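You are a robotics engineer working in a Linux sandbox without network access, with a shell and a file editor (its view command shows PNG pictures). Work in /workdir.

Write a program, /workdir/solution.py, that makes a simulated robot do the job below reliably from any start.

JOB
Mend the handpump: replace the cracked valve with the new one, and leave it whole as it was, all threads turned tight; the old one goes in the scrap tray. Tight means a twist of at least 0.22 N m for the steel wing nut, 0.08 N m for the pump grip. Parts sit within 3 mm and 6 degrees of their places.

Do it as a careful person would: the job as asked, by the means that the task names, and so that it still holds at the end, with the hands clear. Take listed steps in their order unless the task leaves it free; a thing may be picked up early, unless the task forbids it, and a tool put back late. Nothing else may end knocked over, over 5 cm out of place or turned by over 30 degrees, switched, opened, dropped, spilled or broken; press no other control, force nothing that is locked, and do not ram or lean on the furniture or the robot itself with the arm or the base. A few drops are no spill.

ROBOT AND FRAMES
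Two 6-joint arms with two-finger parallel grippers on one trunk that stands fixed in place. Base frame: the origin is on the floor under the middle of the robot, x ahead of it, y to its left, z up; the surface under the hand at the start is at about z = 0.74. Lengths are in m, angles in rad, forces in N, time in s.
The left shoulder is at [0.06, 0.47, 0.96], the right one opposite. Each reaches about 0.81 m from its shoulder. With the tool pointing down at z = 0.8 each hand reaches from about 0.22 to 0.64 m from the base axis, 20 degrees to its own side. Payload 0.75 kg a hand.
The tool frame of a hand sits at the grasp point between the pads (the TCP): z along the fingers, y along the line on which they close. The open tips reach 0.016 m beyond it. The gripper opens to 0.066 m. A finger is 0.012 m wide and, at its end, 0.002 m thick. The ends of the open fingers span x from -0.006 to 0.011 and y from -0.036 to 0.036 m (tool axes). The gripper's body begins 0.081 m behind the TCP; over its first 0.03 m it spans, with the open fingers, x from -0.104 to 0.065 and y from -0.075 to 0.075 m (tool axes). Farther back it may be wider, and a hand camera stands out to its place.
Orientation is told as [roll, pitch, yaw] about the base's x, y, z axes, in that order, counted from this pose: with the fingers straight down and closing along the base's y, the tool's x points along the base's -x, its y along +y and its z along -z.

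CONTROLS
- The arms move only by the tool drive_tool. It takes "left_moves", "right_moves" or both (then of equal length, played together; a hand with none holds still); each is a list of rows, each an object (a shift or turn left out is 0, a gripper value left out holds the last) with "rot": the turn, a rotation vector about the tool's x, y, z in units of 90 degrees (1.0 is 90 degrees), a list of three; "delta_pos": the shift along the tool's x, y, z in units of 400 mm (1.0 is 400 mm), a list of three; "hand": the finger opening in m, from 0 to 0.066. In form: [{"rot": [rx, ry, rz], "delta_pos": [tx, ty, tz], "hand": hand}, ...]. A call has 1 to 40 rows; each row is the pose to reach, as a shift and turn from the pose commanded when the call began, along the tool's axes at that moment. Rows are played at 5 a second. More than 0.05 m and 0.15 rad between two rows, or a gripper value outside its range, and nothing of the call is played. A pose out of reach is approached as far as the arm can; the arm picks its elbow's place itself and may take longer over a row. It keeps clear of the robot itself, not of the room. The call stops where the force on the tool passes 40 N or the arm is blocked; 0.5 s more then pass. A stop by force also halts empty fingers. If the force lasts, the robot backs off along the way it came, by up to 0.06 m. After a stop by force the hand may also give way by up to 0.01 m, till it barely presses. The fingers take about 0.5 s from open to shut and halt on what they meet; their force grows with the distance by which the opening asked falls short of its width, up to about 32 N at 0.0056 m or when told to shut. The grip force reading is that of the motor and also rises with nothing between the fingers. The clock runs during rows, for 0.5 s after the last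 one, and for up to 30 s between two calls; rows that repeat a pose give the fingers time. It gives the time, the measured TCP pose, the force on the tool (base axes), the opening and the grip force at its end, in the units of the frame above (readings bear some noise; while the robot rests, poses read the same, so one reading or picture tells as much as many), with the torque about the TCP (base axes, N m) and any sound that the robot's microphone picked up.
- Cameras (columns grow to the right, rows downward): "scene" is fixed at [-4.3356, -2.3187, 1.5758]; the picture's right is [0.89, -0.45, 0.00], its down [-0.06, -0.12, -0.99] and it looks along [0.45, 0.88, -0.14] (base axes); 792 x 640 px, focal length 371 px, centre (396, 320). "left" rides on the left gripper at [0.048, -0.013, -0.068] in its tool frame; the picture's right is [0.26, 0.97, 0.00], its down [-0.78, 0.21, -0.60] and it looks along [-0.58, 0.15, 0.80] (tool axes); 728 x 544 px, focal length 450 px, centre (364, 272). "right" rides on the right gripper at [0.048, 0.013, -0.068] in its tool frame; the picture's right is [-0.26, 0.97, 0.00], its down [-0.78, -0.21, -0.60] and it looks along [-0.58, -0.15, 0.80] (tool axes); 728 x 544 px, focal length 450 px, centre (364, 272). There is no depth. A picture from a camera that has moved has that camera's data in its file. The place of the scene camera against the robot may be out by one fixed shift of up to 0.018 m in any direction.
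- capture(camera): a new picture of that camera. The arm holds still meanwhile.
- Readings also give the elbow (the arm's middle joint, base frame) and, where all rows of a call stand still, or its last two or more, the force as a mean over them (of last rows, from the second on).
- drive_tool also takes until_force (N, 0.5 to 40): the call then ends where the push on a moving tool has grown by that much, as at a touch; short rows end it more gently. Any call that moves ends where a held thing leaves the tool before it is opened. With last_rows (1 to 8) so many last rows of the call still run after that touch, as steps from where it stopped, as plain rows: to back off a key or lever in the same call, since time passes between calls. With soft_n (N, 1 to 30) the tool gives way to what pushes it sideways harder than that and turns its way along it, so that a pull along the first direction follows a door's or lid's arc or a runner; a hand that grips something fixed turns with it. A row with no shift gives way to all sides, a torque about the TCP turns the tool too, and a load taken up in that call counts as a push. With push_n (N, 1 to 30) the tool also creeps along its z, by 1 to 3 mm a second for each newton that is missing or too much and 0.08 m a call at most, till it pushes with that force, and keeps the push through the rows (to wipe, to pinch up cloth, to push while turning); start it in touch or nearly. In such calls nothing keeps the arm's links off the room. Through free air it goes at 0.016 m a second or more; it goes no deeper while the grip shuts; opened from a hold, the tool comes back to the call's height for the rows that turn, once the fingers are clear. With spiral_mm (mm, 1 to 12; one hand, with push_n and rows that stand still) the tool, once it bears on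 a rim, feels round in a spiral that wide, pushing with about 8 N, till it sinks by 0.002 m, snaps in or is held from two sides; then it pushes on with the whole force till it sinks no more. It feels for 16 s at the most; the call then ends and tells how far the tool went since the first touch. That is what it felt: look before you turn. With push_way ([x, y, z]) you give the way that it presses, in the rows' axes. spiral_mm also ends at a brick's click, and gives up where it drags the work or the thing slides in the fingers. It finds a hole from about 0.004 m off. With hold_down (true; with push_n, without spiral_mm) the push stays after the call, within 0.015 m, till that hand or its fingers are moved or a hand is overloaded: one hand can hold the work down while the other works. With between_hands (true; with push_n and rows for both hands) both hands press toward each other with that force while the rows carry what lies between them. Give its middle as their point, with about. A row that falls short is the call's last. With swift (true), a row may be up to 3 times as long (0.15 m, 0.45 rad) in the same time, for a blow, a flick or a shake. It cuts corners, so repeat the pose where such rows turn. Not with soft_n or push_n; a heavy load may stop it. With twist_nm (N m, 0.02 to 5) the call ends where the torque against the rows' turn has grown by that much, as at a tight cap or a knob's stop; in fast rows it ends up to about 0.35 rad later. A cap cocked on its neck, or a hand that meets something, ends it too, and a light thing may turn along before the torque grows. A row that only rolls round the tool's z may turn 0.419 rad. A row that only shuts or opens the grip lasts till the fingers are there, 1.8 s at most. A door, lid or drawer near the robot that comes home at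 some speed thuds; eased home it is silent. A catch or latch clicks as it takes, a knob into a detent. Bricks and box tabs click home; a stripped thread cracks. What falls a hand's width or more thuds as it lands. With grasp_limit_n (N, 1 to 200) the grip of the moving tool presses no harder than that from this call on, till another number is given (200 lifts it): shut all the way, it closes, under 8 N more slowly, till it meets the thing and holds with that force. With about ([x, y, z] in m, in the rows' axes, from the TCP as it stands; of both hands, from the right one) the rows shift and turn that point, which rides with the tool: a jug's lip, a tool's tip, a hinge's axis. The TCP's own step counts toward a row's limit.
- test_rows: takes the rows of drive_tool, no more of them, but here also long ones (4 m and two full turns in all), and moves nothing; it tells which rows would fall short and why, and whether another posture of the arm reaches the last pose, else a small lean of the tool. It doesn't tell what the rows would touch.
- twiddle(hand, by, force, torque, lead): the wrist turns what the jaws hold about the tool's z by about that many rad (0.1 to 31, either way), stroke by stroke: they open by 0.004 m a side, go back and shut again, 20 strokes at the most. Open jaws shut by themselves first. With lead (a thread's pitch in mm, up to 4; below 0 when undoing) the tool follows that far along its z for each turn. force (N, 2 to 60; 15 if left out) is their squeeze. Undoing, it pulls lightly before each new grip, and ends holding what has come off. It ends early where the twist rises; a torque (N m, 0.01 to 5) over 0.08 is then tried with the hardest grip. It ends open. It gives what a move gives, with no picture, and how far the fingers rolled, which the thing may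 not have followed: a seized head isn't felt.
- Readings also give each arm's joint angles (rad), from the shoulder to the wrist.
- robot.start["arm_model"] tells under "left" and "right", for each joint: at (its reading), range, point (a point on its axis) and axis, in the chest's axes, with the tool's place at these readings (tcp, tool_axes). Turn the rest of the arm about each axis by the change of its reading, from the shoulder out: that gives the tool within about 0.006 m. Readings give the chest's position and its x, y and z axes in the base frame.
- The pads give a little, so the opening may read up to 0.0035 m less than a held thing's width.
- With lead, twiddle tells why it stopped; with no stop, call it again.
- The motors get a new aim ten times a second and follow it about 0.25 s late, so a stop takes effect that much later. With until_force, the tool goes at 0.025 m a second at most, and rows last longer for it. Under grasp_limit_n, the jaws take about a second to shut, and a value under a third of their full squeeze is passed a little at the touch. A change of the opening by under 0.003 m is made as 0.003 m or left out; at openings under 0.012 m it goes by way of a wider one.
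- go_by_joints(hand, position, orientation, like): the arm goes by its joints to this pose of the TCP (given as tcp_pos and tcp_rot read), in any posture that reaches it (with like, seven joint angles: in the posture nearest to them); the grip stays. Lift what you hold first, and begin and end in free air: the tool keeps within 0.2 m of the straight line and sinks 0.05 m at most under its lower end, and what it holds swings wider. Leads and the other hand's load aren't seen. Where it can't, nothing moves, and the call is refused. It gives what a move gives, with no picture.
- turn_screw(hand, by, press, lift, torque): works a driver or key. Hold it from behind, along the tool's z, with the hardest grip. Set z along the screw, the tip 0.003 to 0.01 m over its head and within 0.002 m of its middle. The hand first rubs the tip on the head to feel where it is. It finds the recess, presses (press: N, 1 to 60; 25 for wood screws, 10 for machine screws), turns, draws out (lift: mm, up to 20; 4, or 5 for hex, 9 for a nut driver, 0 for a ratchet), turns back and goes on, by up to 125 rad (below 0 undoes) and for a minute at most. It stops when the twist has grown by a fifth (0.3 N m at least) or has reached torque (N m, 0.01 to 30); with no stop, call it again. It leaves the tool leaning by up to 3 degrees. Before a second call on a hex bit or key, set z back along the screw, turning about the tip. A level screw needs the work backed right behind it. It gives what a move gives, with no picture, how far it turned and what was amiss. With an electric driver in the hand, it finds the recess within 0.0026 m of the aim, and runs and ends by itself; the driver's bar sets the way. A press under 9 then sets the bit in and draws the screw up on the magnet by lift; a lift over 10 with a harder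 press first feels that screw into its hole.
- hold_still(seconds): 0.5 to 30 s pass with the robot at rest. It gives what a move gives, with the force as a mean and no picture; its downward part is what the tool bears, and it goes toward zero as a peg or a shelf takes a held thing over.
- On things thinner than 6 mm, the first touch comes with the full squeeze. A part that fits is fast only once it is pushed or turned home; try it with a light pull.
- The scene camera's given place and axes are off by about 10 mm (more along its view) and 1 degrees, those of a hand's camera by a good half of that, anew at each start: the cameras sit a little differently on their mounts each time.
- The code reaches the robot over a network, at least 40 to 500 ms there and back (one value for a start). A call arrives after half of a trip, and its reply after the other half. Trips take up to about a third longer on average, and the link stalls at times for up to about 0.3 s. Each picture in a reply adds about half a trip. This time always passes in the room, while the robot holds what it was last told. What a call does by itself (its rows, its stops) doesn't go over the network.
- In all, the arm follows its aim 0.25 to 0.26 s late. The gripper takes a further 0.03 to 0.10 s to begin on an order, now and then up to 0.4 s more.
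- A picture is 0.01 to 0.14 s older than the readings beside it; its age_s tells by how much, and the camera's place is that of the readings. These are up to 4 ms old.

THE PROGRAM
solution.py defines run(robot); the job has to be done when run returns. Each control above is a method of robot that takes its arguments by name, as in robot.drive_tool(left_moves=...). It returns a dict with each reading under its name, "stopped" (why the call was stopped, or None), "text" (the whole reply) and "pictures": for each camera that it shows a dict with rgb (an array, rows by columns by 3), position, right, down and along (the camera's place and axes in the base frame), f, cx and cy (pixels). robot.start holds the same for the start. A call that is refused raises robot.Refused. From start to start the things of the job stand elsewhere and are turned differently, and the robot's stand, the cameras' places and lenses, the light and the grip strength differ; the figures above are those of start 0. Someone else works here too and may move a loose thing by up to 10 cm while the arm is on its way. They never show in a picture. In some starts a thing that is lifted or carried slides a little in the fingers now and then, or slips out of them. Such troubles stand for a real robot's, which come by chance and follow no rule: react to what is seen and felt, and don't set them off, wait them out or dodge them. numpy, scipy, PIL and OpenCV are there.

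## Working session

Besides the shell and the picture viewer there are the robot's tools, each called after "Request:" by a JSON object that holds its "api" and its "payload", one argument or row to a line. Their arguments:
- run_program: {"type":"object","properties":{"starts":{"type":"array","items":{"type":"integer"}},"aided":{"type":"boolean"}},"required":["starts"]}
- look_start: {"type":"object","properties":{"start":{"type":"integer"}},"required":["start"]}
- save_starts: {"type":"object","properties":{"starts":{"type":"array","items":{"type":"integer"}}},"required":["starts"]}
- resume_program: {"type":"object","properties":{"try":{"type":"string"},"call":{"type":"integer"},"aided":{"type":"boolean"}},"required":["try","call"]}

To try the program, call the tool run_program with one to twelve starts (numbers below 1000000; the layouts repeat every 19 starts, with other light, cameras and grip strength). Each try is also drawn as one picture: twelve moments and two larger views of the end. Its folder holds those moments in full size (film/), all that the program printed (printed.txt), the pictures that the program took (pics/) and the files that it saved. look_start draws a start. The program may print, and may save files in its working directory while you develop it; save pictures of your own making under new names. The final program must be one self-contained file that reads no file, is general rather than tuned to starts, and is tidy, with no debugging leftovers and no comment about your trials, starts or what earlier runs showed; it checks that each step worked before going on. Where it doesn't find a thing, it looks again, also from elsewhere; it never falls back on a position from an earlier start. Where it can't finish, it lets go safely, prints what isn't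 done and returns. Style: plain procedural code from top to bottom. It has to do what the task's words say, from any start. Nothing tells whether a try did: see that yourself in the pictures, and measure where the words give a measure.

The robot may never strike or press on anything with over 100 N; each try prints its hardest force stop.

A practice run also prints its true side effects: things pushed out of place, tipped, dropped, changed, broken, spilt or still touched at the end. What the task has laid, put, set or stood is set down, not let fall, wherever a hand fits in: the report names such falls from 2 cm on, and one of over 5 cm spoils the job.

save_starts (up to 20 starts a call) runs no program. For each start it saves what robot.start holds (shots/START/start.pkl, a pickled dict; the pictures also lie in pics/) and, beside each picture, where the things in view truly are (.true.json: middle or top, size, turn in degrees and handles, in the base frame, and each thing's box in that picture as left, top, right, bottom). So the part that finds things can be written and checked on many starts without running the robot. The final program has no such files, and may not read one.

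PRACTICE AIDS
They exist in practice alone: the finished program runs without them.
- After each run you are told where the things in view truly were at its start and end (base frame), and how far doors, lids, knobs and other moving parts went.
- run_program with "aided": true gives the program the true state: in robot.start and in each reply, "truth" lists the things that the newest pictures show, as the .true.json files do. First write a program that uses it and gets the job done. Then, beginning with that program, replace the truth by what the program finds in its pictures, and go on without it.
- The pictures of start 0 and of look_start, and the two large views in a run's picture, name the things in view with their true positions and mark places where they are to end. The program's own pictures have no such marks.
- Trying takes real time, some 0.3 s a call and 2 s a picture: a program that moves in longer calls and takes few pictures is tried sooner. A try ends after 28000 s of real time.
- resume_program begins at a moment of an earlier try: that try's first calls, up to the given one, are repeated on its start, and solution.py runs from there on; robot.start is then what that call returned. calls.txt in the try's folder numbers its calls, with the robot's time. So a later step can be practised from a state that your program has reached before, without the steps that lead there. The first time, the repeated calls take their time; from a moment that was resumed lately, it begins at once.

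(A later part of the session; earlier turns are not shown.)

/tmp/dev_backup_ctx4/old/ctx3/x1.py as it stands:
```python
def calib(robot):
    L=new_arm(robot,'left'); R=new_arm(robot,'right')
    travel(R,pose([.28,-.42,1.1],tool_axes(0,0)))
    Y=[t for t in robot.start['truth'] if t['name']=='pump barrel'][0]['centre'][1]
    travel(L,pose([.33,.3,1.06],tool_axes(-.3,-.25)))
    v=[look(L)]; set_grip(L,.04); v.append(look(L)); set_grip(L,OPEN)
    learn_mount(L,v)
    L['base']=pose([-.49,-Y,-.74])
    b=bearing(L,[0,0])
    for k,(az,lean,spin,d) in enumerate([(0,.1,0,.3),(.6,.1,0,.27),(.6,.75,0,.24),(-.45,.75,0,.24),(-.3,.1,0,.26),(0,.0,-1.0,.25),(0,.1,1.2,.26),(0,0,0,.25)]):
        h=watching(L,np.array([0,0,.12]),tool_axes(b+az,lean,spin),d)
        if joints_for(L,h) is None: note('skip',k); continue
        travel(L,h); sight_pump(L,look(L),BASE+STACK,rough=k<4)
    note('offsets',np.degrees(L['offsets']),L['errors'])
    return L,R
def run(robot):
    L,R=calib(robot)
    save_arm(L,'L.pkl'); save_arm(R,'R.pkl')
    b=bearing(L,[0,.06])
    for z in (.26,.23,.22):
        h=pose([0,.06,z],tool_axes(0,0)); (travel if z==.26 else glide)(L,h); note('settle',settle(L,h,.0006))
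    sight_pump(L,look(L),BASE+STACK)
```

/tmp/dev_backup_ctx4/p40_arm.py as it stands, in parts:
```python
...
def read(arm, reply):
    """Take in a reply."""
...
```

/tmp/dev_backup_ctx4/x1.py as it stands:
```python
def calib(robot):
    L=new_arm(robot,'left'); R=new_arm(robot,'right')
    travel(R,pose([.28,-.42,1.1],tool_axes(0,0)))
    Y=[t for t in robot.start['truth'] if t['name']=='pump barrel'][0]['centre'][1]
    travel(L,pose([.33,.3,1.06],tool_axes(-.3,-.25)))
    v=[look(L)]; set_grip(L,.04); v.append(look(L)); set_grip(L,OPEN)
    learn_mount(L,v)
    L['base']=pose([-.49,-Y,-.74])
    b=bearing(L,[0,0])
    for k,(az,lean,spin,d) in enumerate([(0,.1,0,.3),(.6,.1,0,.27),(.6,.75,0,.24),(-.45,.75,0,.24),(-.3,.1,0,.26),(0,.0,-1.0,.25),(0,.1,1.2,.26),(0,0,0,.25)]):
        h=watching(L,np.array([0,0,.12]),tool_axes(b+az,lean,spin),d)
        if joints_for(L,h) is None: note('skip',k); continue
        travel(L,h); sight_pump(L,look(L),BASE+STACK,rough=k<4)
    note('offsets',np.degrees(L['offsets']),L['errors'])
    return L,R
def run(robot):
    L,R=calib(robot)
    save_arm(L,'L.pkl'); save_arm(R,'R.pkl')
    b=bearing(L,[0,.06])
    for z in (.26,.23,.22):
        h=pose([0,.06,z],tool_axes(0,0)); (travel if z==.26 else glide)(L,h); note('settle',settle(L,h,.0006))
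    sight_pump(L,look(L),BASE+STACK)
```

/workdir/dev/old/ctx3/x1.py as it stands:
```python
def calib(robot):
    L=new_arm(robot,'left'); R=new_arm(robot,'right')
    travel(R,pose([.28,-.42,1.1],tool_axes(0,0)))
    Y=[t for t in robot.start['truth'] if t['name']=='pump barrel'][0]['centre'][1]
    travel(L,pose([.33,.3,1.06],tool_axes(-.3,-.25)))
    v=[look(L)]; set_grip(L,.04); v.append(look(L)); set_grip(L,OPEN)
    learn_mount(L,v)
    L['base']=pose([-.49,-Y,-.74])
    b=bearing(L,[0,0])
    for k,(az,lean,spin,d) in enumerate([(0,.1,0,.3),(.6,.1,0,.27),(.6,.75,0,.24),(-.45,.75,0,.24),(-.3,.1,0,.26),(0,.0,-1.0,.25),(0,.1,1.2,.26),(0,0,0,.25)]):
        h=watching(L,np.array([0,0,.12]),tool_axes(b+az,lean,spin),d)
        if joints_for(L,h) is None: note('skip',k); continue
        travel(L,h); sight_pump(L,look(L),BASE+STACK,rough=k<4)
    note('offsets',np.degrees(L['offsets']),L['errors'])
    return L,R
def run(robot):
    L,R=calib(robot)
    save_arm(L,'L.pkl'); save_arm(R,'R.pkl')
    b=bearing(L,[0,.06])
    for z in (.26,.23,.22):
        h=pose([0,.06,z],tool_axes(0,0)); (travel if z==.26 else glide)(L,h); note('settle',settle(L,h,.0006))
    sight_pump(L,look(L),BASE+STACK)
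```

```bash
cd /workdir/runs/035_start3; n=$(grep -n "##### tighten" log.txt | head -1 | cut -d: -f1); sed -n "$n,\$p" log.txt | grep -v "refit\|sight\|leg\|picture" | grep -v "TRUTH \(old\|new\|valve\|leaf\|scrap\|pump [bpg]\|spout\|crack\|hand\)" | cut -c1-250 | head -120
```

```text
##### tighten the wing nuts
fork right nut 0.10471975511965978 (np.float64(6.000000000000026), np.float64(4.055907046768359))
   . l t=886.5 n=2 p=[ -3.16 -61.75 211.17] gap=27.4 F=[ 2.5 -2.3  1.4] T=[ 0.07  0.03 -0.04] lag=[-0.43 -0.36 -1.18  0.22  0.57  0.32]  
      TRUTH pump cover [0.49, 0.149, 0.903] yaw -90.0 tilt 0 [0.893, 0.914]
      TRUTH steel wing nut [0.49, 0.21, 0.914] yaw 77.0 tilt 0 [0.904, 0.925]
      TRUTH steel wing nut [0.49, 0.09, 0.914] yaw -11.0 tilt 0 [0.903, 0.925]
   . l t=891.2 n=9 p=[ -1.57 -60.32 186.45] gap=27.4 F=[-1.6  0.9  0.9] T=[-0.05  0.01  0.05] lag=[-0.34 -0.49 -0.69  0.09  0.22 -0.62]  
   . l t=898.2 n=32 p=[ -2.12 -60.37 184.96] gap=27.6 F=[-4.6  3.6 -0.8] T=[-0.03  0.05  0.06] lag=[-0.39 -0.88 -1.01 -0.22 -0.03 -0.39]  
stroke right nut -97.0 height 0.43997496067266534 twist 0.06250689808407768
   . l t=899.2 n=2 p=[ -3.44 -59.86 208.09] gap=27.4 F=[-0.4  1.3 -2.1] T=[-0.01 -0.03 -0.03] lag=[ 0.25 -1.65 -2.08 -0.01  0.94  0.28]  
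      TRUTH pump cover [0.49, 0.149, 0.903] yaw -90.0 tilt 0 [0.893, 0.914]
      TRUTH steel wing nut [0.49, 0.21, 0.914] yaw 77.0 tilt 0 [0.904, 0.925]
      TRUTH steel wing nut [0.49, 0.09, 0.914] yaw -111.0 tilt 0 [0.903, 0.924]
   . l t=905.6 n=17 p=[ -1.53 -61.51 186.71] gap=27.4 F=[ 0.6 -0.7  0.4] T=[0.05 0.05 0.05] lag=[-0.38 -0.46 -0.64 -0.04  0.4  -0.68]  
   . l t=912.6 n=32 p=[ -0.42 -61.89 186.18] gap=27.6 F=[ 0.4 -1.3  1.7] T=[-0.02  0.05  0.08] lag=[-0.39 -0.84 -0.8  -0.22  0.42 -0.64]  
stroke right nut -97.0 height 0.05859478968456213 twist 0.08265349585206382
   . l t=913.7 n=2 p=[ -2.31 -60.63 208.29] gap=27.4 F=[ 6.3 -5.5  1.2] T=[-0.02  0.08 -0.02] lag=[ 0.3  -2.28 -0.8  -0.1   0.23  0.24]  
      TRUTH pump cover [0.49, 0.149, 0.903] yaw -90.0 tilt 0 [0.893, 0.914]
      TRUTH steel wing nut [0.49, 0.21, 0.914] yaw 77.0 tilt 0 [0.904, 0.925]
      TRUTH steel wing nut [0.49, 0.09, 0.913] yaw 150.0 tilt 0 [0.903, 0.924]
   . l t=916.9 n=9 p=[ -1.64 -60.55 188.42] gap=27.4 F=[ 1.3 -1.1  1.2] T=[0.02 0.04 0.06] lag=[-0.36 -0.55 -0.53  0.1   0.1  -0.55]  
   . l t=926.0 n=32 p=[ -2.8  -60.21 189.53] gap=27.4 F=[-0.4  0.3  7.6] T=[-0.14  0.14  0.1 ] lag=[-0.42 -0.52 -1.12 -0.24 -0.15 -0.51]  
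stroke right nut -97.0 height 2.160737616091496 twist 0.1096572180179657
   . l t=926.9 n=2 p=[ -3.28 -59.05 210.02] gap=27.4 F=[ 1.3 -1.2 -1.4] T=[-0.01 -0.02 -0.02] lag=[-0.29 -1.6  -2.13 -0.12  0.86  0.37]  
      TRUTH pump cover [0.49, 0.149, 0.903] yaw -90.0 tilt 0 [0.893, 0.914]
      TRUTH steel wing nut [0.49, 0.21, 0.914] yaw 77.0 tilt 0 [0.904, 0.925]
      TRUTH steel wing nut [0.49, 0.09, 0.913] yaw 54.0 tilt 0 [0.902, 0.924]
   . l t=933.4 n=17 p=[ -2.8  -60.38 183.09] gap=27.6 F=[-4.8  3.1 -1.7] T=[-0.03  0.    0.08] lag=[-0.37 -0.69 -0.83 -0.08  0.15 -0.84]  
   . l t=940.5 n=32 p=[ -1.54 -61.35 184.98] gap=27.6 F=[-5.3  2.1 -1.7] T=[-0.03 -0.06  0.06] lag=[-0.42 -0.75 -1.12 -0.24  0.38 -0.45]  
stroke right nut -97.0 height 0.0 twist 0.05915460655354567
   . l t=941.5 n=2 p=[ -3.2  -58.27 206.18] gap=27.4 F=[ 0.5 -0.9 -2.2] T=[-0.07  0.01 -0.07] lag=[-0.26 -1.58 -2.48 -0.02  1.06  0.26]  
      TRUTH pump cover [0.49, 0.149, 0.904] yaw -90.0 tilt 0 [0.893, 0.914]
      TRUTH steel wing nut [0.49, 0.21, 0.914] yaw 77.0 tilt 0 [0.904, 0.925]
      TRUTH steel wing nut [0.49, 0.09, 0.913] yaw -46.0 tilt 0 [0.902, 0.923]
   . l t=944.5 n=9 p=[ -2.26 -60.45 181.58] gap=27.4 F=[ 0.1 -0.7  0.6] T=[ 0.02 -0.03  0.02] lag=[-0.36 -0.58 -1.22 -0.01  0.65 -0.56]  
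   . l t=953.2 n=32 p=[ -1.74 -59.41 183.09] gap=27.8 F=[-4.1  2.6 -1.2] T=[-0.07  0.04  0.11] lag=[-0.33 -0.63 -1.61 -0.12  0.44 -0.62]  
stroke right nut -97.0 height 0.0 twist 0.11387129699173584
   . l t=954.1 n=2 p=[ -3.18 -59.41 207.82] gap=27.4 F=[ 1.9 -0.7 -0.8] T=[-0.06  0.01 -0.03] lag=[ 0.32 -1.74 -1.89 -0.1   0.75  0.57]  
      TRUTH pump cover [0.49, 0.149, 0.904] yaw -90.0 tilt 1 [0.892, 0.916]
      TRUTH steel wing nut [0.49, 0.21, 0.914] yaw 77.0 tilt 0 [0.904, 0.925]
      TRUTH steel wing nut [0.49, 0.09, 0.912] yaw -145.0 tilt 0 [0.902, 0.923]
   . l t=960.6 n=17 p=[ -2.86 -60.77 182.99] gap=27.4 F=[-2.6  1.4  0.1] T=[ 0.   -0.02  0.01] lag=[-0.38 -0.36 -1.22 -0.13  0.55 -0.34]  
   . l t=969.9 n=32 p=[ -1.71 -60.95 182.74] gap=28.1 F=[-3.7  3.4 -1.9] T=[ 0.   -0.04  0.05] lag=[ -0.39  -0.97  -0.89  -0.25   0.08 -27.83] stopped in row 25 (left hand): the torque grew by the amount asked; the commanded pose is now the measured 
stroke right nut -70.0 height 0.0 twist 0.06999420052229477
   . l t=971.7 n=2 p=[ -1.65 -60.9  182.58] gap=28.1 F=[1.1 0.  0.6] T=[-0.16 -0.05  0.25] lag=[ 0.02 -1.43 -0.61 -0.03  0.02 -0.79]  
TWIST right nut -48.3 0.25 0.65
   . l t=972.6 n=2 p=[ -1.68 -60.84 182.8 ] gap=28.1 F=[ 0.2 -1.1  0. ] T=[-0.16 -0.06  0.22] lag=[ 0.03 -1.42 -0.58 -0.05 -0.03 -0.5 ]  
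TWIST right nut -51.0 0.22 0.72
   . l t=973.6 n=2 p=[ -1.73 -60.73 182.73] gap=28.1 F=[-0.1 -0.7  0.6] T=[-0.15 -0.03  0.22] lag=[ 0.04 -1.43 -0.59 -0.06 -0.05 -0.76]  
TWIST right nut -53.6 0.22 0.72
   . l t=974.6 n=2 p=[ -1.75 -60.7  182.85] gap=28.1 F=[-4.7  3.8 -4.2] T=[-0.12 -0.02  0.25] lag=[ 0.03 -1.41 -0.6  -0.05 -0.06 -1.  ]  
TWIST right nut -56.2 0.25 0.75
   . l t=975.6 n=2 p=[ -1.94 -60.58 182.89] gap=28.3 F=[-3.1  3.4 -4.5] T=[-0.16  0.02  0.24] lag=[ 0.03 -1.41 -0.59 -0.05 -0.13 -0.84]  
TWIST right nut -59.2 0.25 0.75
   . l t=976.5 n=2 p=[ -2.   -60.48 183.05] gap=28.3 F=[-4.4  4.2 -3.6] T=[-0.14  0.01  0.22] lag=[ 0.04 -1.44 -0.5  -0.07 -0.24 -0.69]  
TWIST right nut -62.2 0.23 0.75
   . l t=977.5 n=2 p=[ -2.25 -60.38 183.33] gap=28.3 F=[-4.1  4.7 -4.3] T=[-0.12  0.03  0.24] lag=[ 0.03 -1.42 -0.48 -0.08 -0.34 -1.06]  
TWIST right nut -64.7 0.24 0.75
   . l t=978.5 n=2 p=[ -2.01 -60.28 183.17] gap=28.3 F=[ 2.4 -3.2  4.2] T=[-0.13  0.09  0.22] lag=[ 0.06 -1.39 -0.57 -0.08 -0.22 -1.08]  
TWIST right nut -67.5 0.23 0.75
   . l t=979.5 n=2 p=[ -2.34 -60.19 183.38] gap=28.3 F=[-4.1  4.1 -3.6] T=[-0.12 -0.01  0.24] lag=[ 0.03 -1.37 -0.56 -0.06 -0.33 -1.  ]  
TWIST right nut -70.5 0.24 0.75
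   . l t=980.5 n=2 p=[ -2.01 -60.23 183.25] gap=28.3 F=[ 1.6 -2.4  4.2] T=[-0.1   0.08  0.27] lag=[ 0.05 -1.33 -0.66 -0.06 -0.15 -0.88]  
TWIST right nut -73.5 0.28 0.78
   . l t=981.4 n=2 p=[ -2.26 -60.15 183.37] gap=28.3 F=[-5.   4.  -5.2] T=[-0.13  0.    0.24] lag=[ 0.05 -1.34 -0.61 -0.09 -0.27 -0.8 ]  
TWIST right nut -76.4 0.24 0.78
   . l t=982.4 n=2 p=[ -2.08 -60.09 183.21] gap=28.3 F=[ 1.4 -2.4  3.3] T=[-0.1   0.1   0.23] lag=[ 0.05 -1.29 -0.74 -0.05 -0.13 -0.8 ]  
TWIST right nut -79.2 0.24 0.78
   . l t=983.4 n=2 p=[ -2.33 -59.98 183.38] gap=28.6 F=[-4.9  3.9 -4. ] T=[-0.14  0.05  0.32] lag=[ 0.05 -1.32 -0.66 -0.06 -0.28 -0.63]  
TWIST right nut -82.3 0.33 0.83
   . l t=984.4 n=2 p=[ -2.12 -59.97 183.37] gap=28.6 F=[ 2.2 -2.5  3.2] T=[-0.11  0.11  0.31] lag=[ 0.06 -1.25 -0.8  -0.05 -0.11 -1.09]  
TWIST right nut -84.7 0.32 0.83
   . l t=985.3 n=2 p=[ -2.41 -59.67 183.39] gap=28.6 F=[-4.3  4.7 -5.8] T=[-0.15  0.03  0.29] lag=[ 0.08 -1.25 -0.77 -0.09 -0.25 -1.16]  
TWIST right nut -87.5 0.3 0.83
   . l t=986.3 n=2 p=[ -2.16 -59.54 183.29] gap=28.6 F=[-2.4  3.7 -2.1] T=[-0.15  0.03  0.3 ] lag=[ 0.11 -1.25 -0.8  -0.12 -0.19 -0.92]  
TWIST right nut -90.6 0.31 0.83
   . l t=987.3 n=2 p=[ -1.97 -59.64 183.39] gap=28.6 F=[ 1.4 -1.4  2.4] T=[-0.14  0.13  0.33] lag=[ 0.14 -1.25 -0.79 -0.17 -0.14 -1.13]  
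TWIST right nut -93.2 0.34 0.84
   . l t=988.3 n=2 p=[ -2.01 -59.45 183.31] gap=28.6 F=[ 2.1 -1.5  1.4] T=[-0.16  0.15  0.34] lag=[ 0.13 -1.25 -0.8  -0.1  -0.18 -0.89]  
TWIST right nut -96.3 0.35 0.85
   . l t=989.2 n=2 p=[ -1.87 -59.33 183.43] gap=28.6 F=[ 2.6 -2.1  2.4] T=[-0.15  0.14  0.31] lag=[ 0.13 -1.24 -0.8  -0.05 -0.17 -1.21]  
TWIST right nut -98.8 0.32 0.85
   . l t=990.2 n=2 p=[ -2.14 -59.11 183.58] gap=28.8 F=[-5.3  4.9 -3.7] T=[-0.11  0.06  0.35] lag=[ 0.14 -1.23 -0.79 -0.09 -0.29 -0.86]  
TWIST right nut -102.0 0.36 0.86
   . l t=991.2 n=2 p=[ -1.98 -59.18 183.58] gap=28.8 F=[-2.1  1.4  1.3] T=[-0.21  0.16  0.34] lag=[ 0.14 -1.23 -0.77 -0.09 -0.25 -1.09]  
TWIST right nut -104.7 0.35 0.86
   . l t=992.2 n=2 p=[ -1.92 -59.08 183.66] gap=28.8 F=[ 2.  -1.9  5.2] T=[-0.23  0.19  0.41] lag=[ 0.13 -1.15 -0.92 -0.03 -0.12 -1.24]  
TWIST right nut -107.4 0.42 0.92
   . l t=993.1 n=2 p=[ -2.13 -58.82 183.89] gap=28.8 F=[-5.1  4.6 -5. ] T=[-0.13  0.09  0.37] lag=[ 0.16 -1.14 -0.89 -0.09 -0.25 -0.98]  
TWIST right nut -110.5 0.38 0.92
   . l t=994.1 n=2 p=[ -1.8  -59.   183.79] gap=28.8 F=[ 2.7 -1.7  4.2] T=[-0.19  0.18  0.4 ] lag=[ 0.17 -1.1  -0.98 -0.09 -0.06 -1.37]  
TWIST right nut -113.0 0.41 0.92
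   . l t=995.1 n=2 p=[ -1.81 -58.83 183.82] gap=28.8 F=[-0.2  0.5  0.7] T=[-0.17  0.23  0.4 ] lag=[ 0.18 -1.09 -0.99 -0.09 -0.09 -0.91]  
TWIST right nut -116.3 0.41 0.92
   . l t=996.1 n=2 p=[ -1.93 -58.74 184.06] gap=28.8 F=[-4.9  5.2 -5.5] T=[-0.14  0.07  0.4 ] lag=[ 0.17 -1.2  -0.75 -0.05 -0.35 -1.48]  
TWIST right nut -118.6 0.41 0.92
   . l t=997.0 n=2 p=[ -1.44 -58.61 183.77] gap=28.8 F=[ 2.8 -1.3  4.4] T=[-0.17  0.26  0.41] lag=[ 0.22 -1.2  -0.8  -0.1  -0.22 -1.46]  
TWIST right nut -121.5 0.42 0.92
   . l t=998.0 n=2 p=[ -1.33 -58.6  184.05] gap=28.8 F=[ 1.6 -1.8  4.2] T=[-0.24  0.29  0.43] lag=[ 0.22 -1.16 -0.83 -0.07 -0.18 -1.32]  
TWIST right nut -124.4 0.45 0.95
   . l t=999.1 n=2 p=[ -1.5  -58.39 184.08] gap=28.8 F=[-5.3  4.9 -4.6] T=[-0.16  0.09  0.48] lag=[ 0.23 -1.17 -0.8  -0.08 -0.28 -1.24]  
TWIST right nut -127.4 0.49 0.99
   . l t=1000.1 n=2 p=[ -1.15 -58.5  184.02] gap=29.0 F=[ 1.6 -1.6  4.5] T=[-0.16  0.29  0.49] lag=[ 0.25 -1.17 -0.81 -0.07 -0.17 -1.39]  
TWIST right nut -130.1 0.5 1.0
   . l t=1001.1 n=2 p=[ -1.33 -58.34 184.22] gap=29.0 F=[-6.   5.2 -4. ] T=[-0.16  0.11  0.49] lag=[ 0.26 -1.16 -0.79 -0.11 -0.26 -1.33]  
TWIST right nut -133.0 0.5 1.0
   . l t=1002.1 n=2 p=[ -1.   -58.38 184.1 ] gap=29.0 F=[ 3.  -1.9  5.1] T=[-0.14  0.31  0.52] lag=[ 0.25 -1.17 -0.81 -0.05 -0.17 -1.31]  
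TWIST right nut -135.9 0.53 1.03
   . l t=1003.1 n=2 p=[ -1.23 -58.24 184.31] gap=29.0 F=[-5.9  5.1 -5.1] T=[-0.09  0.11  0.55] lag=[ 0.26 -1.15 -0.79 -0.08 -0.26 -1.54]  
TWIST right nut -138.5 0.56 1.06
   . l t=1004.0 n=2 p=[ -0.77 -58.33 184.23] gap=29.0 F=[ 3.2 -1.1  4.4] T=[-0.12  0.3   0.53] lag=[ 0.28 -1.16 -0.8  -0.07 -0.13 -1.36]  
TWIST right nut -141.5 0.54 1.06
   . l t=1005.0 n=2 p=[ -1.08 -58.   184.31] gap=29.3 F=[-5.5  4.8 -4.7] T=[-0.1   0.12  0.56] lag=[ 0.28 -1.15 -0.8  -0.06 -0.27 -1.65]  
TWIST right nut -144.1 0.57 1.07
   . l t=1006.0 n=2 p=[ -0.67 -57.95 184.17] gap=29.3 F=[ 2.3 -2.9  4. ] T=[-0.1   0.31  0.6 ] lag=[ 0.32 -1.16 -0.81 -0.07 -0.18 -1.27]  
TWIST right nut -147.3 0.61 1.11
   . l t=1007.0 n=2 p=[ -0.73 -57.99 184.2 ] gap=29.3 F=[-5.8  4.8 -4.8] T=[-0.15  0.15  0.64] lag=[ 0.32 -1.22 -0.68 -0.1  -0.3  -1.82]  
TWIST right nut -149.6 0.65 1.15
   . l t=1008.0 n=2 p=[ -0.44 -57.91 184.24] gap=29.5 F=[ 1.5 -1.7  4.5] T=[0.01 0.21 0.63] lag=[ 0.34 -1.23 -0.66 -0.09 -0.27 -1.71]  
TWIST right nut -152.6 0.64 1.15
```

```bash
cd /workdir/dev; grep -n 'arm\["grip"\] =\|go(' p*.py | grep -v "^pump"; cat helix.py; cat x1.py | head -90
```

```text
p40_arm.py:125:    arm["grip"] = arm["grip"] if grip is None else float(grip)
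p40_arm.py:145:            count_as_let_go(arm)
p45_paths.py:48:def count_as_let_go(arm):
p45_paths.py:153:def go(arm, hand, without=()):
p45_paths.py:166:        go(arm, rest)
p50_calib.py:139:        arm["grip"] = OPEN
p50_calib.py:140:    go(arm, best[1][0])
p50_calib.py:149:        go(arm, look_from)
p50_calib.py:154:        arm["grip"] = OPEN
p65_carry.py:50:        arm["grip"] = GRIPS[name]["opening"]
p65_carry.py:51:        go(arm, way[1][1])
p65_carry.py:95:    go(arm, above(at @ inverse(arm["things"][name]["in_hand"]), height))
p65_carry.py:99:def let_go(arm, name):
p65_carry.py:100:    count_as_let_go(arm)
p65_carry.py:110:    let_go(arm, name)
p65_carry.py:141:            let_go(arm, name)
p70_nuts.py:46:    arm["grip"] = FORK_GAP
p70_nuts.py:48:        go(arm, hand_at(arm, joints))
p72_stack.py:68:    arm["grip"] = 0.062
p72_stack.py:69:    go(arm, way[1][1])
p72_stack.py:88:        arm["grip"] = 0.05
p72_stack.py:89:        go(arm, way[1][1])
p72_stack.py:100:    arm["grip"] = OPEN
p72_stack.py:101:    go(arm, above(backed(hand, 0.12), 0.01))
p72_stack.py:148:    count_as_let_go(arm)
import re,sys,glob,numpy as np
def nuts(run,begin,end=None):
    L=open(run+'/log.txt').read().split('\n')
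    i0=[i for i,l in enumerate(L) if l.startswith('##### '+begin)]
    if not i0: return None
    i1=[i for i,l in enumerate(L) if end and l.startswith('##### '+end)]
    py=[float(re.search(r'\[\S+, (\S+),',l).group(1)) for l in L if 'TRUTH pump barrel' in l][0]
    out={'left':[],'right':[]}
    for l in L[i0[0]:i1[0] if i1 else None]:
        m=re.search(r'TRUTH steel wing nut \[(\S+), (\S+), (\S+)\] yaw (\S+) tilt (\S+) \[(\S+), (\S+)\]',l)
        if m:
            x,y,z,yaw,tilt,f,t=map(float,m.groups())
            if abs(x-.49)<.003 and z<0.925 and z>.9: out['left' if y>py else 'right'].append((yaw,z,f,t))
    return out
H=21.35
def helix(D):
    best=[]
    for ph in np.arange(0,1.25,0.01):
        ok=0;zs=[]
        for yaw,z,f,t in D:
            o=ph+1.25*((yaw+90)/360); c=(z+f+t)/3*1000-902-H/2
            o=o+1.25*np.round((c-o)/1.25)
            e=max(abs(902+o-f*1000),abs(902+o+H/2-z*1000),abs(902+o+H-t*1000))
            ok+=max(e-0.5,0); zs.append(o)
        best.append((ok,ph,zs))
    m=min(b[0] for b in best); g=[b for b in best if b[0]<m+0.03]
    return g[0][1],g[-1][1],m,g[len(g)//2][2]
for run in sys.argv[1:]:
    for lab,args in (('before',('take off the left','lift off')),('after',('screw on the left',))):
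        N=nuts(run,*args)
        if not N: continue
        for side,D in N.items():
            D=[d for d in D if d[2]<0.9085]
            if len(D)<2: continue
            a,b,m,zs=helix(D)
            if lab=='after': print(run[-11:],lab,side,f'phase {a:.2f}-{b:.2f} err {m:.2f} n={len(D)} final z {zs[-1]:.2f} yaw {D[-1][0]}', 'put-on', [ (d[0],d[2]) for d in N[side] if d[2]>0.908][-1:])

def creep(arm, name, way, angle, step, limit=2.0):
    global FORK_PLAY
    axes = fork_axes(arm, name); check_nut(arm, name, axes)
    thing = arm["things"][name]
    low, high = (reach_for(arm, fork_at(name, axes, risen(arm, name), back)) for back in (0.0, FORK_LIFT))
    across = low[5] + wrap(yaw_of(thing["at"]) + np.pi / 2 - yaw_of(hand_at(arm, low)), np.pi)
    starts = [start for start in across + np.pi * np.arange(-2, 3) if abs(start) < ROLL_LIMIT]
    start = min(starts, key=lambda roll: way * roll)
    now = arm["joints"][5]
    back = [rolled(high, roll) for roll in np.linspace(now, start, 2 + int(abs(now - start) / 0.41))]
    touch = start + way * (FORK_PLAY - 0.14)
    down = [rolled(high + share * (low - high), start) for share in (0.0, 0.45, 0.8, 1.0)]
    send(arm, follow(arm, back + down + [rolled(low, roll) for roll in np.linspace(start, touch, 6)[1:]]))
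    zero = start + way * FORK_PLAY; out = []; tw = 0
    while tw < limit and abs(arm["aim"][5]) < ROLL_LIMIT + 0.1 and way * (arm["joints"][5] - zero) < angle:
        if not send(arm, [rolled(arm["aim"], arm["aim"][5] + way * step)] * 2): break
        tw = twist_of(arm); out.append(f"{np.degrees(way*(arm['joints'][5]-zero)):.1f}:{tw:.2f}")
        if "sound" in arm["reply"]["text"] or "hear" in arm["reply"]["text"]: out.append(arm["reply"]["text"][-200:])
    thing["at"] = thing["at"] @ spun(way * max(way * (arm["joints"][5] - zero), 0))
    arm["pressing"] = way
    note("PROBE", name, way, " ".join(out))
    check_nut(arm, name, axes)
    return tw >= limit


def gripped(arm, name, way, angle, step, limit, dz=0.0):
    axes = fork_axes(arm, name); check_nut(arm, name, axes)
    thing = arm["things"][name]
    low, high = (reach_for(arm, fork_at(name, axes, risen(arm, name), back)) for back in (-0.004, FORK_LIFT))
    across = low[5] + wrap(yaw_of(thing["at"]) + np.pi / 2 - yaw_of(hand_at(arm, low)), np.pi)
    starts = [start for start in across + np.pi * np.arange(-2, 3) if abs(start) < ROLL_LIMIT]
    start = min(starts, key=lambda roll: way * roll)
    now = arm["joints"][5]
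    back = [rolled(high, roll) for roll in np.linspace(now, start, 2 + int(abs(now - start) / 0.41))]
    down = [rolled(high + share * (low - high), start) for share in (0.0, 0.45, 0.8, 1.0)]
    send(arm, follow(arm, back + down))
    set_grip(arm, 0.0, 5)
    if dz:
        low2 = rolled(reach_for(arm, fork_at(name, axes, risen(arm, name), -0.004 + dz)), start)
        send(arm, [arm["aim"] + (low2 - rolled(low, start)) * k for k in (0.3, 0.6, 1, 1)])
    zero = arm["joints"][5]; out = [f"gap {arm['gap']} F {arm['force']}"]; tw = 0
    while tw < limit and abs(arm["aim"][5]) < ROLL_LIMIT + 0.1 and way * (arm["joints"][5] - zero) < angle:
        if not send(arm, [rolled(arm["aim"], arm["aim"][5] + way * step)] * 2): break
        tw = twist_of(arm); out.append(f"{np.degrees(way*(arm['joints'][5]-zero)):.1f}:{tw:.2f}")
    thing["at"] = thing["at"] @ spun(arm["joints"][5] - zero)
    note("PROBE gripped", name, way, dz, " ".join(out), arm["force"])
    send(arm, follow(arm, [rolled(low, arm["joints"][5])] * 2))
    set_grip(arm, FORK_GAP, 4)
    check_nut(arm, name, axes)

def twid(arm, name, by, **k):
    axes = fork_axes(arm, name); check_nut(arm, name, axes)
    thing = arm["things"][name]
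    low, high = (reach_for(arm, fork_at(name, axes, risen(arm, name), back)) for back in (0.002, FORK_LIFT))
    start = low[5] + wrap(yaw_of(thing["at"]) - yaw_of(hand_at(arm, low)), np.pi)
    start = wrap(start, np.pi)
    now = arm["joints"][5]
    back = [rolled(high, roll) for roll in np.linspace(now, start, 2 + int(abs(now - start) / 0.41))]
    down = [rolled(high + share * (low - high), start) for share in (0.0, 0.45, 0.8, 1.0)]
    send(arm, follow(arm, back + down), 0.051)
    r = arm["robot"].twiddle(hand="left", by=by, **k)
    note("PROBE twiddle", name, by, k, r["stopped"], [l for l in r["text"].split("\n") if not l.startswith(("right_", "chest"))])
    read(arm, r); arm["grip"] = 0.051; anchor(arm); arm["pressing"] = 0
    send(arm, follow(arm, [rolled(high, arm["joints"][5])] * 2))
    look(arm)
    find_in_pump(arm, name)
    check_nut(arm, name, axes)

def run(robot):
    spy(robot); arm = set_up(robot); right = arm["other"]
    make_way(right); learn_camera(arm); find_pump(arm); learn_arm(arm, LEFT_TOUR); right["base"] = arm["base"]
    L, R = NUTS
    def spin(name, a):
        axes = fork_axes(arm, name); check_nut(arm, name, axes); spin_nut(arm, name, axes, a); check_nut(arm, name, axes)
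        note("PROBE spun", name, np.degrees(a))
    y = inverse(arm["base"])[1, 3]
    if y > 0.25:
        spin(L, 5); spin(R, 5)
        twid(arm, L, 14, force=20, torque=0.4, lead=1.25)
        creep(arm, L, -1, 0.3, 0.03, 0.9)
        twid(arm, R, 14, force=20, torque=0.4, lead=1.25)
        creep(arm, R, -1, 0.3, 0.03, 0.9)
    elif y > 0.17:
        spin(L, 0.8); spin(R, 3)
        gripped(arm, L, -1, 0.05, 0.005, 0.6, -0.016)
        creep(arm, L, -1, 1.3, 0.03, 0.9)
    else:
        spin(L, 7); spin(R, -1.0); spin(R, 9)
        spin(L, -6.3)
```

```bash
cd /workdir/runs; cat > /workdir/dev/probes.py <<'E'
import re,sys,glob
for run in sorted(sum([glob.glob(f'/workdir/runs/{k}_start*') for k in sys.argv[1:]],[])):
    L=open(run+'/log.txt').read().split('\n'); print('=====',run[14:])
    last=None; nuts=[]; cov=''
    for i,l in enumerate(L):
        if l.startswith('PROBE'):
            # truth after
            nn=[];cv=''
            for m in L[i:i+60]:
                g=re.search(r'TRUTH steel wing nut \[(\S+), (\S+), (\S+)\] yaw (\S+)',m)
                if g and len(nn)<2: nn.append(g.group(4))
                g=re.search(r'TRUTH pump cover .* tilt (\S+) \[(\S+), (\S+)\]',m)
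                if g and not cv: cv=g.group(1)
            pts=re.findall(r'(-?[\d.]+):([\d.]+)',l)
            head=l.split(' ')[1:5]
            if pts:
                st=max(1,len(pts)//7); s=pts[::st]+[pts[-1]]
                print(' '.join(head[:3]),' '.join(f'{float(a):.0f}:{b[1:] if b[0]=="0" else b}' for a,b in s),'| yaws',nn,cv)
            else: print(l[6:60],'| yaws',nn,cv)
E
python /workdir/dev/probes.py 036 037 038 039 040 | cut -c1-170
```

```text
===== 036_start2
left nut 1 3:.13 11:.08 18:.10 27:.06 35:.03 43:.06 51:.08 59:.06 59:.06 | yaws ['-31.0', '-90.0'] 0
right nut 1 2:.06 11:.04 18:.10 27:.03 35:.07 42:.07 51:.08 59:.11 59:.11 | yaws ['-31.0', '-31.0'] 0
right nut -1 -137.0  | yaws ['57.0', '-80.0'] 0
right nut -1 -137.0  | yaws ['-80.0', '108.0'] 0
right nut -1 -1:.24 -9:.36 -17:.50 -25:.55 -33:.63 -40:.78 -48:.88 -56:.94 -62:1.06 | yaws ['108.0', '-160.0'] 1
left nut -1 -1:.23 -24:.26 -46:.34 -67:.41 -89:.44 -112:.46 -134:.50 -156:.51 -158:.56 | yaws ['46.0'] 0
left nut -1 -1:.39 -21:.63 -41:.70 -60:.79 -81:.85 -101:.94 -120:1.05 -140:1.17 -141:1.79 | yaws ['-90.0'] 0
===== 036_start4
right nut -1 -1:.22 -9:.27 -17:.38 -25:.42 -33:.56 -41:.70 -49:.86 -56:1.06 -56:1.06 | yaws ['-166.0', '-90.0'] 0
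left nut -1 -2:.20 -9:.47 -17:.56 -25:.63 -33:.70 -41:.78 -48:.91 -54:1.00 | yaws ['-142.0', '-166.0'] 0
right nut 1 2:.34 10:.96 21:.72 31:.64 42:.53 52:.43 62:.30 73:.23 78:.24 | yaws ['-89.0', '-84.0'] 0
right nut 1 2:.23 4:.25 6:.25 6:.25 | yaws ['-84.0', '-142.0'] 0
left nut 1 1:.38 10:.29 18:.27 26:.19 34:.19 42:.18 50:.12 58:.11 67:.04 68:.06 | yaws ['-71.0', '-52.0'] 0
left nut 1 2:.06 5:.07 6:.04 8:.06 10:.07 12:.09 14:.06 16:.09 16:.09 | yaws ['-52.0', '-84.0'] 0
left nut -1 -2:.06 -4:.11 -6:.11 -6:.11 | yaws ['54.0', '-85.0'] 0
left nut -1 -137.0  | yaws ['-85.0', '126.0'] 0
left nut -1 -2:.23 -9:.29 -17:.41 -25:.46 -32:.59 -41:.72 -48:.80 -56:.84 -62:1.01 | yaws ['126.0', '149.0'] 1
right nut -1 -1:.08 -15:.25 -29:.26 -43:.34 -57:.31 -72:.36 -85:.41 -99:.43 -107:.45 | yaws ['42.0'] 0
right nut -1 -1:.33 -21:.51 -41:.63 -61:.65 -81:.71 -101:.78 -121:.96 -137:1.80 | yaws ['-90.0'] 0
===== 037_start2
left nut 1 -8:.04 -3:.06 2:.11 8:.08 12:.09 18:.08 23:.10 28:.09 29:.10 | yaws ['-61.0', '-90.0'] 0
right nut 1 -8:.02 -3:.07 2:.07 7:.09 12:.08 17:.10 22:.07 28:.08 29:.07 | yaws ['-61.0', '-61.0'] 0
left nut -1 -6:.04 3:.08 11:.07 20:.06 29:.10 39:.12 47:.11 56:.19 58:.15 | yaws ['-123.0', '-61.0'] 0
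right nut -1 -6:.04 3:.14 12:.15 20:.11 29:.19 38:.20 47:.27 56:.39 58:.41 | yaws ['-113.0', '-123.0'] 0
left nut -1 -6:.08 -1:.11 3:.41 8:.47 12:.52 17:.57 22:.67 26:.74 29:.83 | yaws ['-149.0', '-149.0'] 0
left nut 1 -7:.08 4:.58 18:.43 31:.25 44:.20 56:.15 69:.10 81:.11 86:.10 | yaws ['-59.0', '-113.0'] 0
right nut 1 -7:.07 -3:.10 3:.10 7:.11 12:.06 17:.11 22:.07 27:.08 29:.08 | yaws ['-77.0'] 0
===== 037_start4
left nut -1 -8:.04 -3:.07 2:.07 8:.13 13:.10 18:.13 23:.17 28:.22 29:.25 | yaws ['-120.0', '-90.0'] 0
right nut 1 -8:.08 -2:.09 3:.17 8:.16 13:.11 18:.09 23:.11 28:.11 29:.12 | yaws ['-57.0', '-119.0'] 0
left nut 1 -7:.06 1:.14 10:.14 20:.12 28:.08 38:.09 46:.07 56:.10 58:.08 | yaws ['-57.0', '-57.0'] 0
spun left nut 229.1831180523293 | yaws ['-57.0', '172.0'] 0
spun right nut 229.1831180523293 | yaws ['173.0', '-62.0'] 0
spun left nut -229.1831180523293 | yaws ['-62.0'] 0
left nut -1 -8:.07 3:.10 15:.07 26:.07 37:.09 48:.09 59:.09 69:.09 | yaws ['-138.0', '172.0'] 0
spun right nut -229.1831180523293 | yaws ['-56.0'] 0
right nut -1 -7:.03 4:.15 15:.15 26:.25 36:.31 48:.32 58:.41 69:.48 69:.48 | yaws ['-123.0', '-138.0'] 0
left nut -1 -7:.06 -2:.08 3:.63 8:.72 14:.81 19:.91 24:.99 29:1.10 | yaws ['-162.0', '-162.0'] 0
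left nut 1 -7:.07 0:.13 7:.86 15:.78 24:.63 32:.49 40:.39 49:.31 49:.31 | yaws ['-113.0', '-123.0'] 0
right nut 1 -7:.02 -3:.19 2:.24 6:.29 11:.25 16:.24 21:.24 26:.18 30:.08 | yaws ['-88.0'] 0
===== 038_start2
spun left nut 286.4788975654116 | yaws ['-90.0', '128.0'] 0
spun right nut -148.96902673401405 | yaws ['-162.0', '-40.0'] 1
spun left nut -246.37185190625397 | yaws ['-40.0', '128.0'] 0
left nut -1 -7:.04 3:.70 15:.80 26:.83 38:.93 49:.89 62:.36 73:.17 78:.16 | yaws ['-90.0', '128.0'] 0
right nut 1 -6:.09 2:.97 13:.50 24:.47 35:.14 45:.09 55:.12 66:.11 69:.22 | yaws ['131.0', '131.0'] 0
spun right nut 171.88733853924697 | yaws ['-90.0', '-90.0'] 0
left nut -1 -7:.08 -5:.06 -3:.09 -1:.12 1:.15 2:.61 4:.88 4:1.01 | yaws ['-90.0', '-90.0'] 0
left nut 1 -7:.07 -3:.08 2:.10 7:.07 12:.09 16:.03 22:.04 26:.06 29:.09 | yaws ['-56.0'] 0
===== 038_start4
gripped left nut 0:.05 3:.08 7:.09 10:.17 14:.17 17:.13 21:.11 23:.03 | yaws ['-104.0', '-90.0'] 0
gripped right nut 0:.15 5:.08 9:.14 13:.12 17:.11 22:.10 26:.09 31:.09 35:.08 35:.08 | yaws ['-58.0', '-58.0'] 0
spun right nut 229.1831180523293 | yaws ['-104.0', '-45.0'] 0
spun left nut 57.29577951308232 | yaws ['-45.0'] 0
gripped left nut 0:.09 10:.09 18:.05 28:.11 37:.08 46:.09 55:.05 64:.09 69:.08 | yaws ['-112.0', '-112.0'] 0
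spun left nut 68.75493541569878 | yaws ['-42.0'] 0
gripped left nut 1:.03 10:.10 18:.11 28:.13 37:.11 46:.15 56:.12 64:.08 69:.15 | yaws ['-90.0', '-90.0'] 0
spun left nut 68.75493541569878 | yaws ['-21.0'] 0
gripped left nut 1:.07 10:.12 19:.13 28:.08 37:.02 46:.09 56:.07 65:.10 70:.11 | yaws ['-70.0'] 0
===== 039_start2
spun left nut 179.9087476710785 | yaws ['-90.0', '-175.0'] 0
spun right nut -85.94366926962348 | yaws ['87.0', '-59.0'] 0
spun left nut -148.96902673401405 | yaws ['-59.0'] 0
left nut -1 -6:.02 5:.36 17:.43 29:.47 40:1.06 53:.30 65:.45 77:.70 78:.69 | yaws ['-90.0', '-90.0'] 0
left nut -1 -6:.08 5:.26 18:.26 29:.27 41:.59 52:.79 64:.77 77:.66 86:.07 | yaws ['-90.0'] 0
===== 039_start3
spun right nut 211.99438419840462 | yaws ['-90.0', '-180.0'] 0
spun left nut -91.67324722093173 | yaws ['124.0', '-56.0'] 0
spun right nut -183.34649444186346 | yaws ['-56.0'] 0
right nut -1 -6:.04 5:.33 17:.32 29:.41 42:.11 54:.15 66:.19 78:.12 86:.25 | yaws ['-69.0', '-69.0'] 0
right nut -1 -6:.06 -3:.04 0:.20 3:.45 7:.47 10:.48 14:.41 17:.50 21:.57 23:.88 24:1.31 | yaws ['-90.0'] 0
===== 039_start4
spun left nut 401.07045659157626 | yaws ['-90.0', '128.0'] 0
spun right nut -148.96902673401405 | yaws ['128.0', '-155.0'] 1
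spun right nut 435.4479242994256 | yaws ['-40.0', '-39.0'] 0
spun left nut -360.96341093241864 | yaws ['-39.0', '-155.0'] 0
left nut -1 -6:.09 2:.10 11:.06 19:.10 28:.09 37:.08 45:.09 53:.68 54:.92 | yaws ['-90.0', '-155.0'] 0
spun right nut -252.10142985756224 | yaws ['-48.0'] 0
right nut -1 -6:.06 8:.08 21:.07 35:.10 49:.14 62:.23 76:.31 87:.42 | yaws ['-134.0'] 0
===== 040_start2
spun left nut 45.836623610465864 | yaws ['-90.0', '75.0'] 0
spun right nut 171.88733853924697 | yaws ['-43.0', '-44.0'] 0
gripped left nut -0:.05 0:.02 0:.03 1:.11 1:.07 1:.11 2:.03 2:.08 2:.08 2:.13 2:.09 3:.08 3:.08 | yaws ['-44.0', '-44.0'] 0
left nut -1 -6:.06 4:.06 14:.08 25:.08 35:.09 45:.10 55:.11 66:.07 75:.08 | yaws ['-126.0'] 0
===== 040_start3
spun left nut 401.07045659157626 | yaws ['-90.0', '-156.0'] 0
spun right nut -57.29577951308232 | yaws ['-156.0', '1.0'] 1
spun right nut 515.662015617741 | yaws ['-43.0', '-45.0'] 0
spun left nut -360.96341093241864 | yaws ['-45.0', '1.0'] 0
left nut -1 -6:.07 5:.07 18:.06 30:.07 42:.09 54:.08 66:.07 78:.04 86:.10 | yaws ['-133.0', '-133.0'] 0
left nut -1 -6:.11 6:.08 18:.10 30:.11 42:.07 54:.11 66:.08 78:.08 86:.15 | yaws ['140.0', '1.0'] 1
===== 040_start4
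spun left nut 286.4788975654116 | yaws ['-90.0', '-162.0'] 0
spun right nut 286.4788975654116 | yaws ['-159.0', '113.0'] 0
twiddle left nut 14 {'force': 20, 'torque': 0.4, 'lead | yaws ['113.0', '113.0'] 0
left nut -1 -6:.07 -3:.11 1:.05 4:.06 8:.08 11:.06 14:.06 18:.10 18:.10 | yaws ['86.0', '-162.0'] 0
twiddle right nut 14 {'force': 20, 'torque': 0.4, 'lea | yaws ['-38.0', '86.0'] 0
right nut -1 -6:.05 -3:.08 0:.09 4:.10 7:.07 11:.11 14:.12 17:.08 17:.08 | yaws ['-56.0'] 0
```

```bash
cd /workdir/runs; python /workdir/dev/helix.py 035_start* | cut -c1-140; cat > /workdir/dev/tw.py <<'E'
import re,sys,glob,numpy as np
for run in sys.argv[1:]:
    L=open(run+'/log.txt').read().split('\n')
    i0=[i for i,l in enumerate(L) if l.startswith('##### tighten')]
    if not i0: continue
    seqs=[];cur=None
    for l in L[i0[0]:]:
        m=re.match(r'TWIST (\w+) nut (\S+) (\S+)',l)
        if m:
            if cur is None: cur=[m.group(1),[]]; seqs.append(cur)
            cur[1].append((float(m.group(2)),float(m.group(3))))
        elif l.startswith('picture'): cur=None
    print(run)
    for n,s in seqs:
        a0=s[0][0]; pick=s[:-3:max(1,len(s)//4)]+s[-3:]
        print('   ',n[0],' '.join(f'{a0-a:.0f}:{t:.2f}' for a,t in pick))
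E
python /workdir/dev/tw.py 035_start{0,1,2,3,4,5,6,7,8,9,10,11,12,13,14,15,16,17} 2>/dev/null | cut -c1-120 | head -70
```

```text
035_start0 after left phase 1.20-1.21 err 0.01 n=23 final z 0.16 yaw -32.0 put-on [(-30.0, 0.909)]
035_start0 after right phase 0.00-1.24 err 0.16 n=16 final z -0.51 yaw 128.0 put-on [(-50.0, 0.909)]
035_start1 after left phase 0.00-1.24 err 0.00 n=21 final z 0.37 yaw -15.0 put-on [(-30.0, 0.909)]
035_start1 after right phase 0.75-0.77 err 0.21 n=13 final z -0.18 yaw -1.0 put-on [(110.0, 0.909)]
035_start10 after left phase 0.00-1.24 err 0.00 n=21 final z 0.19 yaw -1.0 put-on [(-28.0, 0.909)]
035_start10 after right phase 0.39-0.42 err 0.00 n=14 final z -0.33 yaw 58.0 put-on [(179.0, 0.909)]
035_start12 after left phase 0.00-1.24 err 0.00 n=24 final z 0.28 yaw -29.0 put-on [(-28.0, 0.909)]
035_start12 after right phase 0.30-0.32 err 0.24 n=15 final z -0.50 yaw 36.0 put-on [(-68.0, 0.909)]
035_start14 after left phase 1.20-1.20 err 0.08 n=39 final z 0.13 yaw -37.0 put-on [(-28.0, 0.909)]
035_start14 after right phase 1.10-1.11 err 0.24 n=18 final z -0.17 yaw -100.0 put-on [(0.0, 0.909)]
035_start2 after left phase 1.17-1.23 err 0.15 n=6 final z 0.15 yaw -31.0 put-on [(-30.0, 0.909)]
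035_start2 after right phase 0.61-0.66 err 0.30 n=10 final z -0.51 yaw -60.0 put-on [(140.0, 0.909)]
035_start3 after left phase 1.24-1.24 err 0.26 n=22 final z 1.08 yaw -135.0 put-on [(-31.0, 0.909)]
035_start3 after right phase 0.00-1.24 err 0.35 n=13 final z -0.89 yaw 19.0 put-on [(-39.0, 0.909)]
035_start4 after left phase 1.12-1.12 err 0.08 n=22 final z 0.13 yaw -15.0 put-on [(-14.0, 0.909)]
035_start4 after right phase 1.10-1.12 err 0.00 n=13 final z -0.49 yaw 168.0 put-on [(-31.0, 0.909)]
035_start5 after left phase 1.16-1.22 err 0.11 n=6 final z 0.15 yaw -30.0 put-on [(-30.0, 0.909)]
035_start5 after right phase 0.53-0.55 err 0.00 n=12 final z -0.49 yaw -28.0 put-on [(141.0, 0.909)]
035_start6 after left phase 1.01-1.02 err 0.93 n=19 final z -0.07 yaw -45.0 put-on [(-30.0, 0.909)]
035_start6 after right phase 1.14-1.17 err 0.06 n=12 final z -0.48 yaw 157.0 put-on [(-47.0, 0.909)]
035_start8 after left phase 1.16-1.16 err 0.10 n=22 final z 0.13 yaw -28.0 put-on [(-32.0, 0.909)]
035_start8 after right phase 0.56-0.69 err 0.38 n=11 final z -0.56 yaw -72.0 put-on [(142.0, 0.909)]
035_start0
    r 0:0.18 50:0.85 87:0.57 140:0.10 191:0.09 194:0.11 197:0.08
    r 0:0.47 29:0.09 57:0.06 86:0.07 109:0.05 112:0.04 115:0.06
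    r 0:0.50 2:1.09 4:1.36 5:1.46 7:1.51 7:1.42 8:1.61
    l 0:0.25 54:0.56 108:0.69 162:0.84 216:1.02 218:1.02 221:1.04
    l 0:0.83 22:1.19 41:1.18 58:1.21 69:1.33 71:1.41 71:1.99
    r 0:0.54 1:0.66
035_start1
    r 0:0.23 57:0.27 114:0.23 171:0.05 228:0.06 231:0.08 234:0.07
    r 0:0.31 9:1.19 17:1.37 24:1.41 28:1.55 29:1.58 30:1.63
    l 0:0.37 3:0.53 6:0.59 8:0.64 9:0.59 10:0.65
    r 0:0.11 22:0.23 45:0.20 68:0.14 82:0.27 84:0.49 86:0.98
035_start2
    r 0:0.21 31:0.61 61:1.03 86:1.45 95:1.57 96:1.59 97:1.63
    l 0:0.27 60:0.54 123:0.65 185:0.89 248:1.14 250:1.13 253:1.12
    l 0:0.73 29:1.17 51:1.33 69:1.44 79:1.50 80:1.54 80:1.95
    r 0:0.91
035_start3
    r 0:0.25 31:0.24 62:0.38 93:0.54 116:0.73 118:0.70 121:0.76
    r 0:0.68 2:0.78 5:0.85 6:1.66
    l 0:0.41 59:0.32 119:0.36 177:0.96 212:1.57 213:1.60 214:1.60
    r 0:0.72
035_start4
    r 0:0.26 5:0.31 11:0.40 16:0.45 22:0.50 24:0.51 27:0.59
    r 0:0.51 19:0.76 37:1.20 51:1.34 56:1.55 57:1.58 58:1.63
    l 0:0.29 29:0.47 60:0.62 91:0.73 120:0.82 122:0.86 125:0.86
    l 0:0.54 19:0.95 39:1.01 58:1.15 75:1.29 77:1.41 77:1.63
    r 0:0.40 1:0.67
035_start5
    r 0:0.22 30:0.61 60:1.12 81:1.51 88:1.59 89:1.59 90:1.65
    l 0:0.26 36:0.45 73:0.55 110:0.68 144:0.83 146:0.83 150:0.86
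    l 0:0.75 22:0.98 45:1.07 67:1.13 79:1.22 80:1.45 81:1.82
    r 0:0.42 1:0.68
035_start6
    r 0:0.18 8:0.26 17:0.36 25:0.41 34:0.48 36:0.53 39:0.62
    r 0:0.47 19:0.91 37:1.23 49:1.48 58:1.42 59:1.58 60:1.63
    l 0:0.26 40:0.64 83:0.84 125:0.95 165:1.24 166:1.26 167:2.03
    r 0:0.86
```

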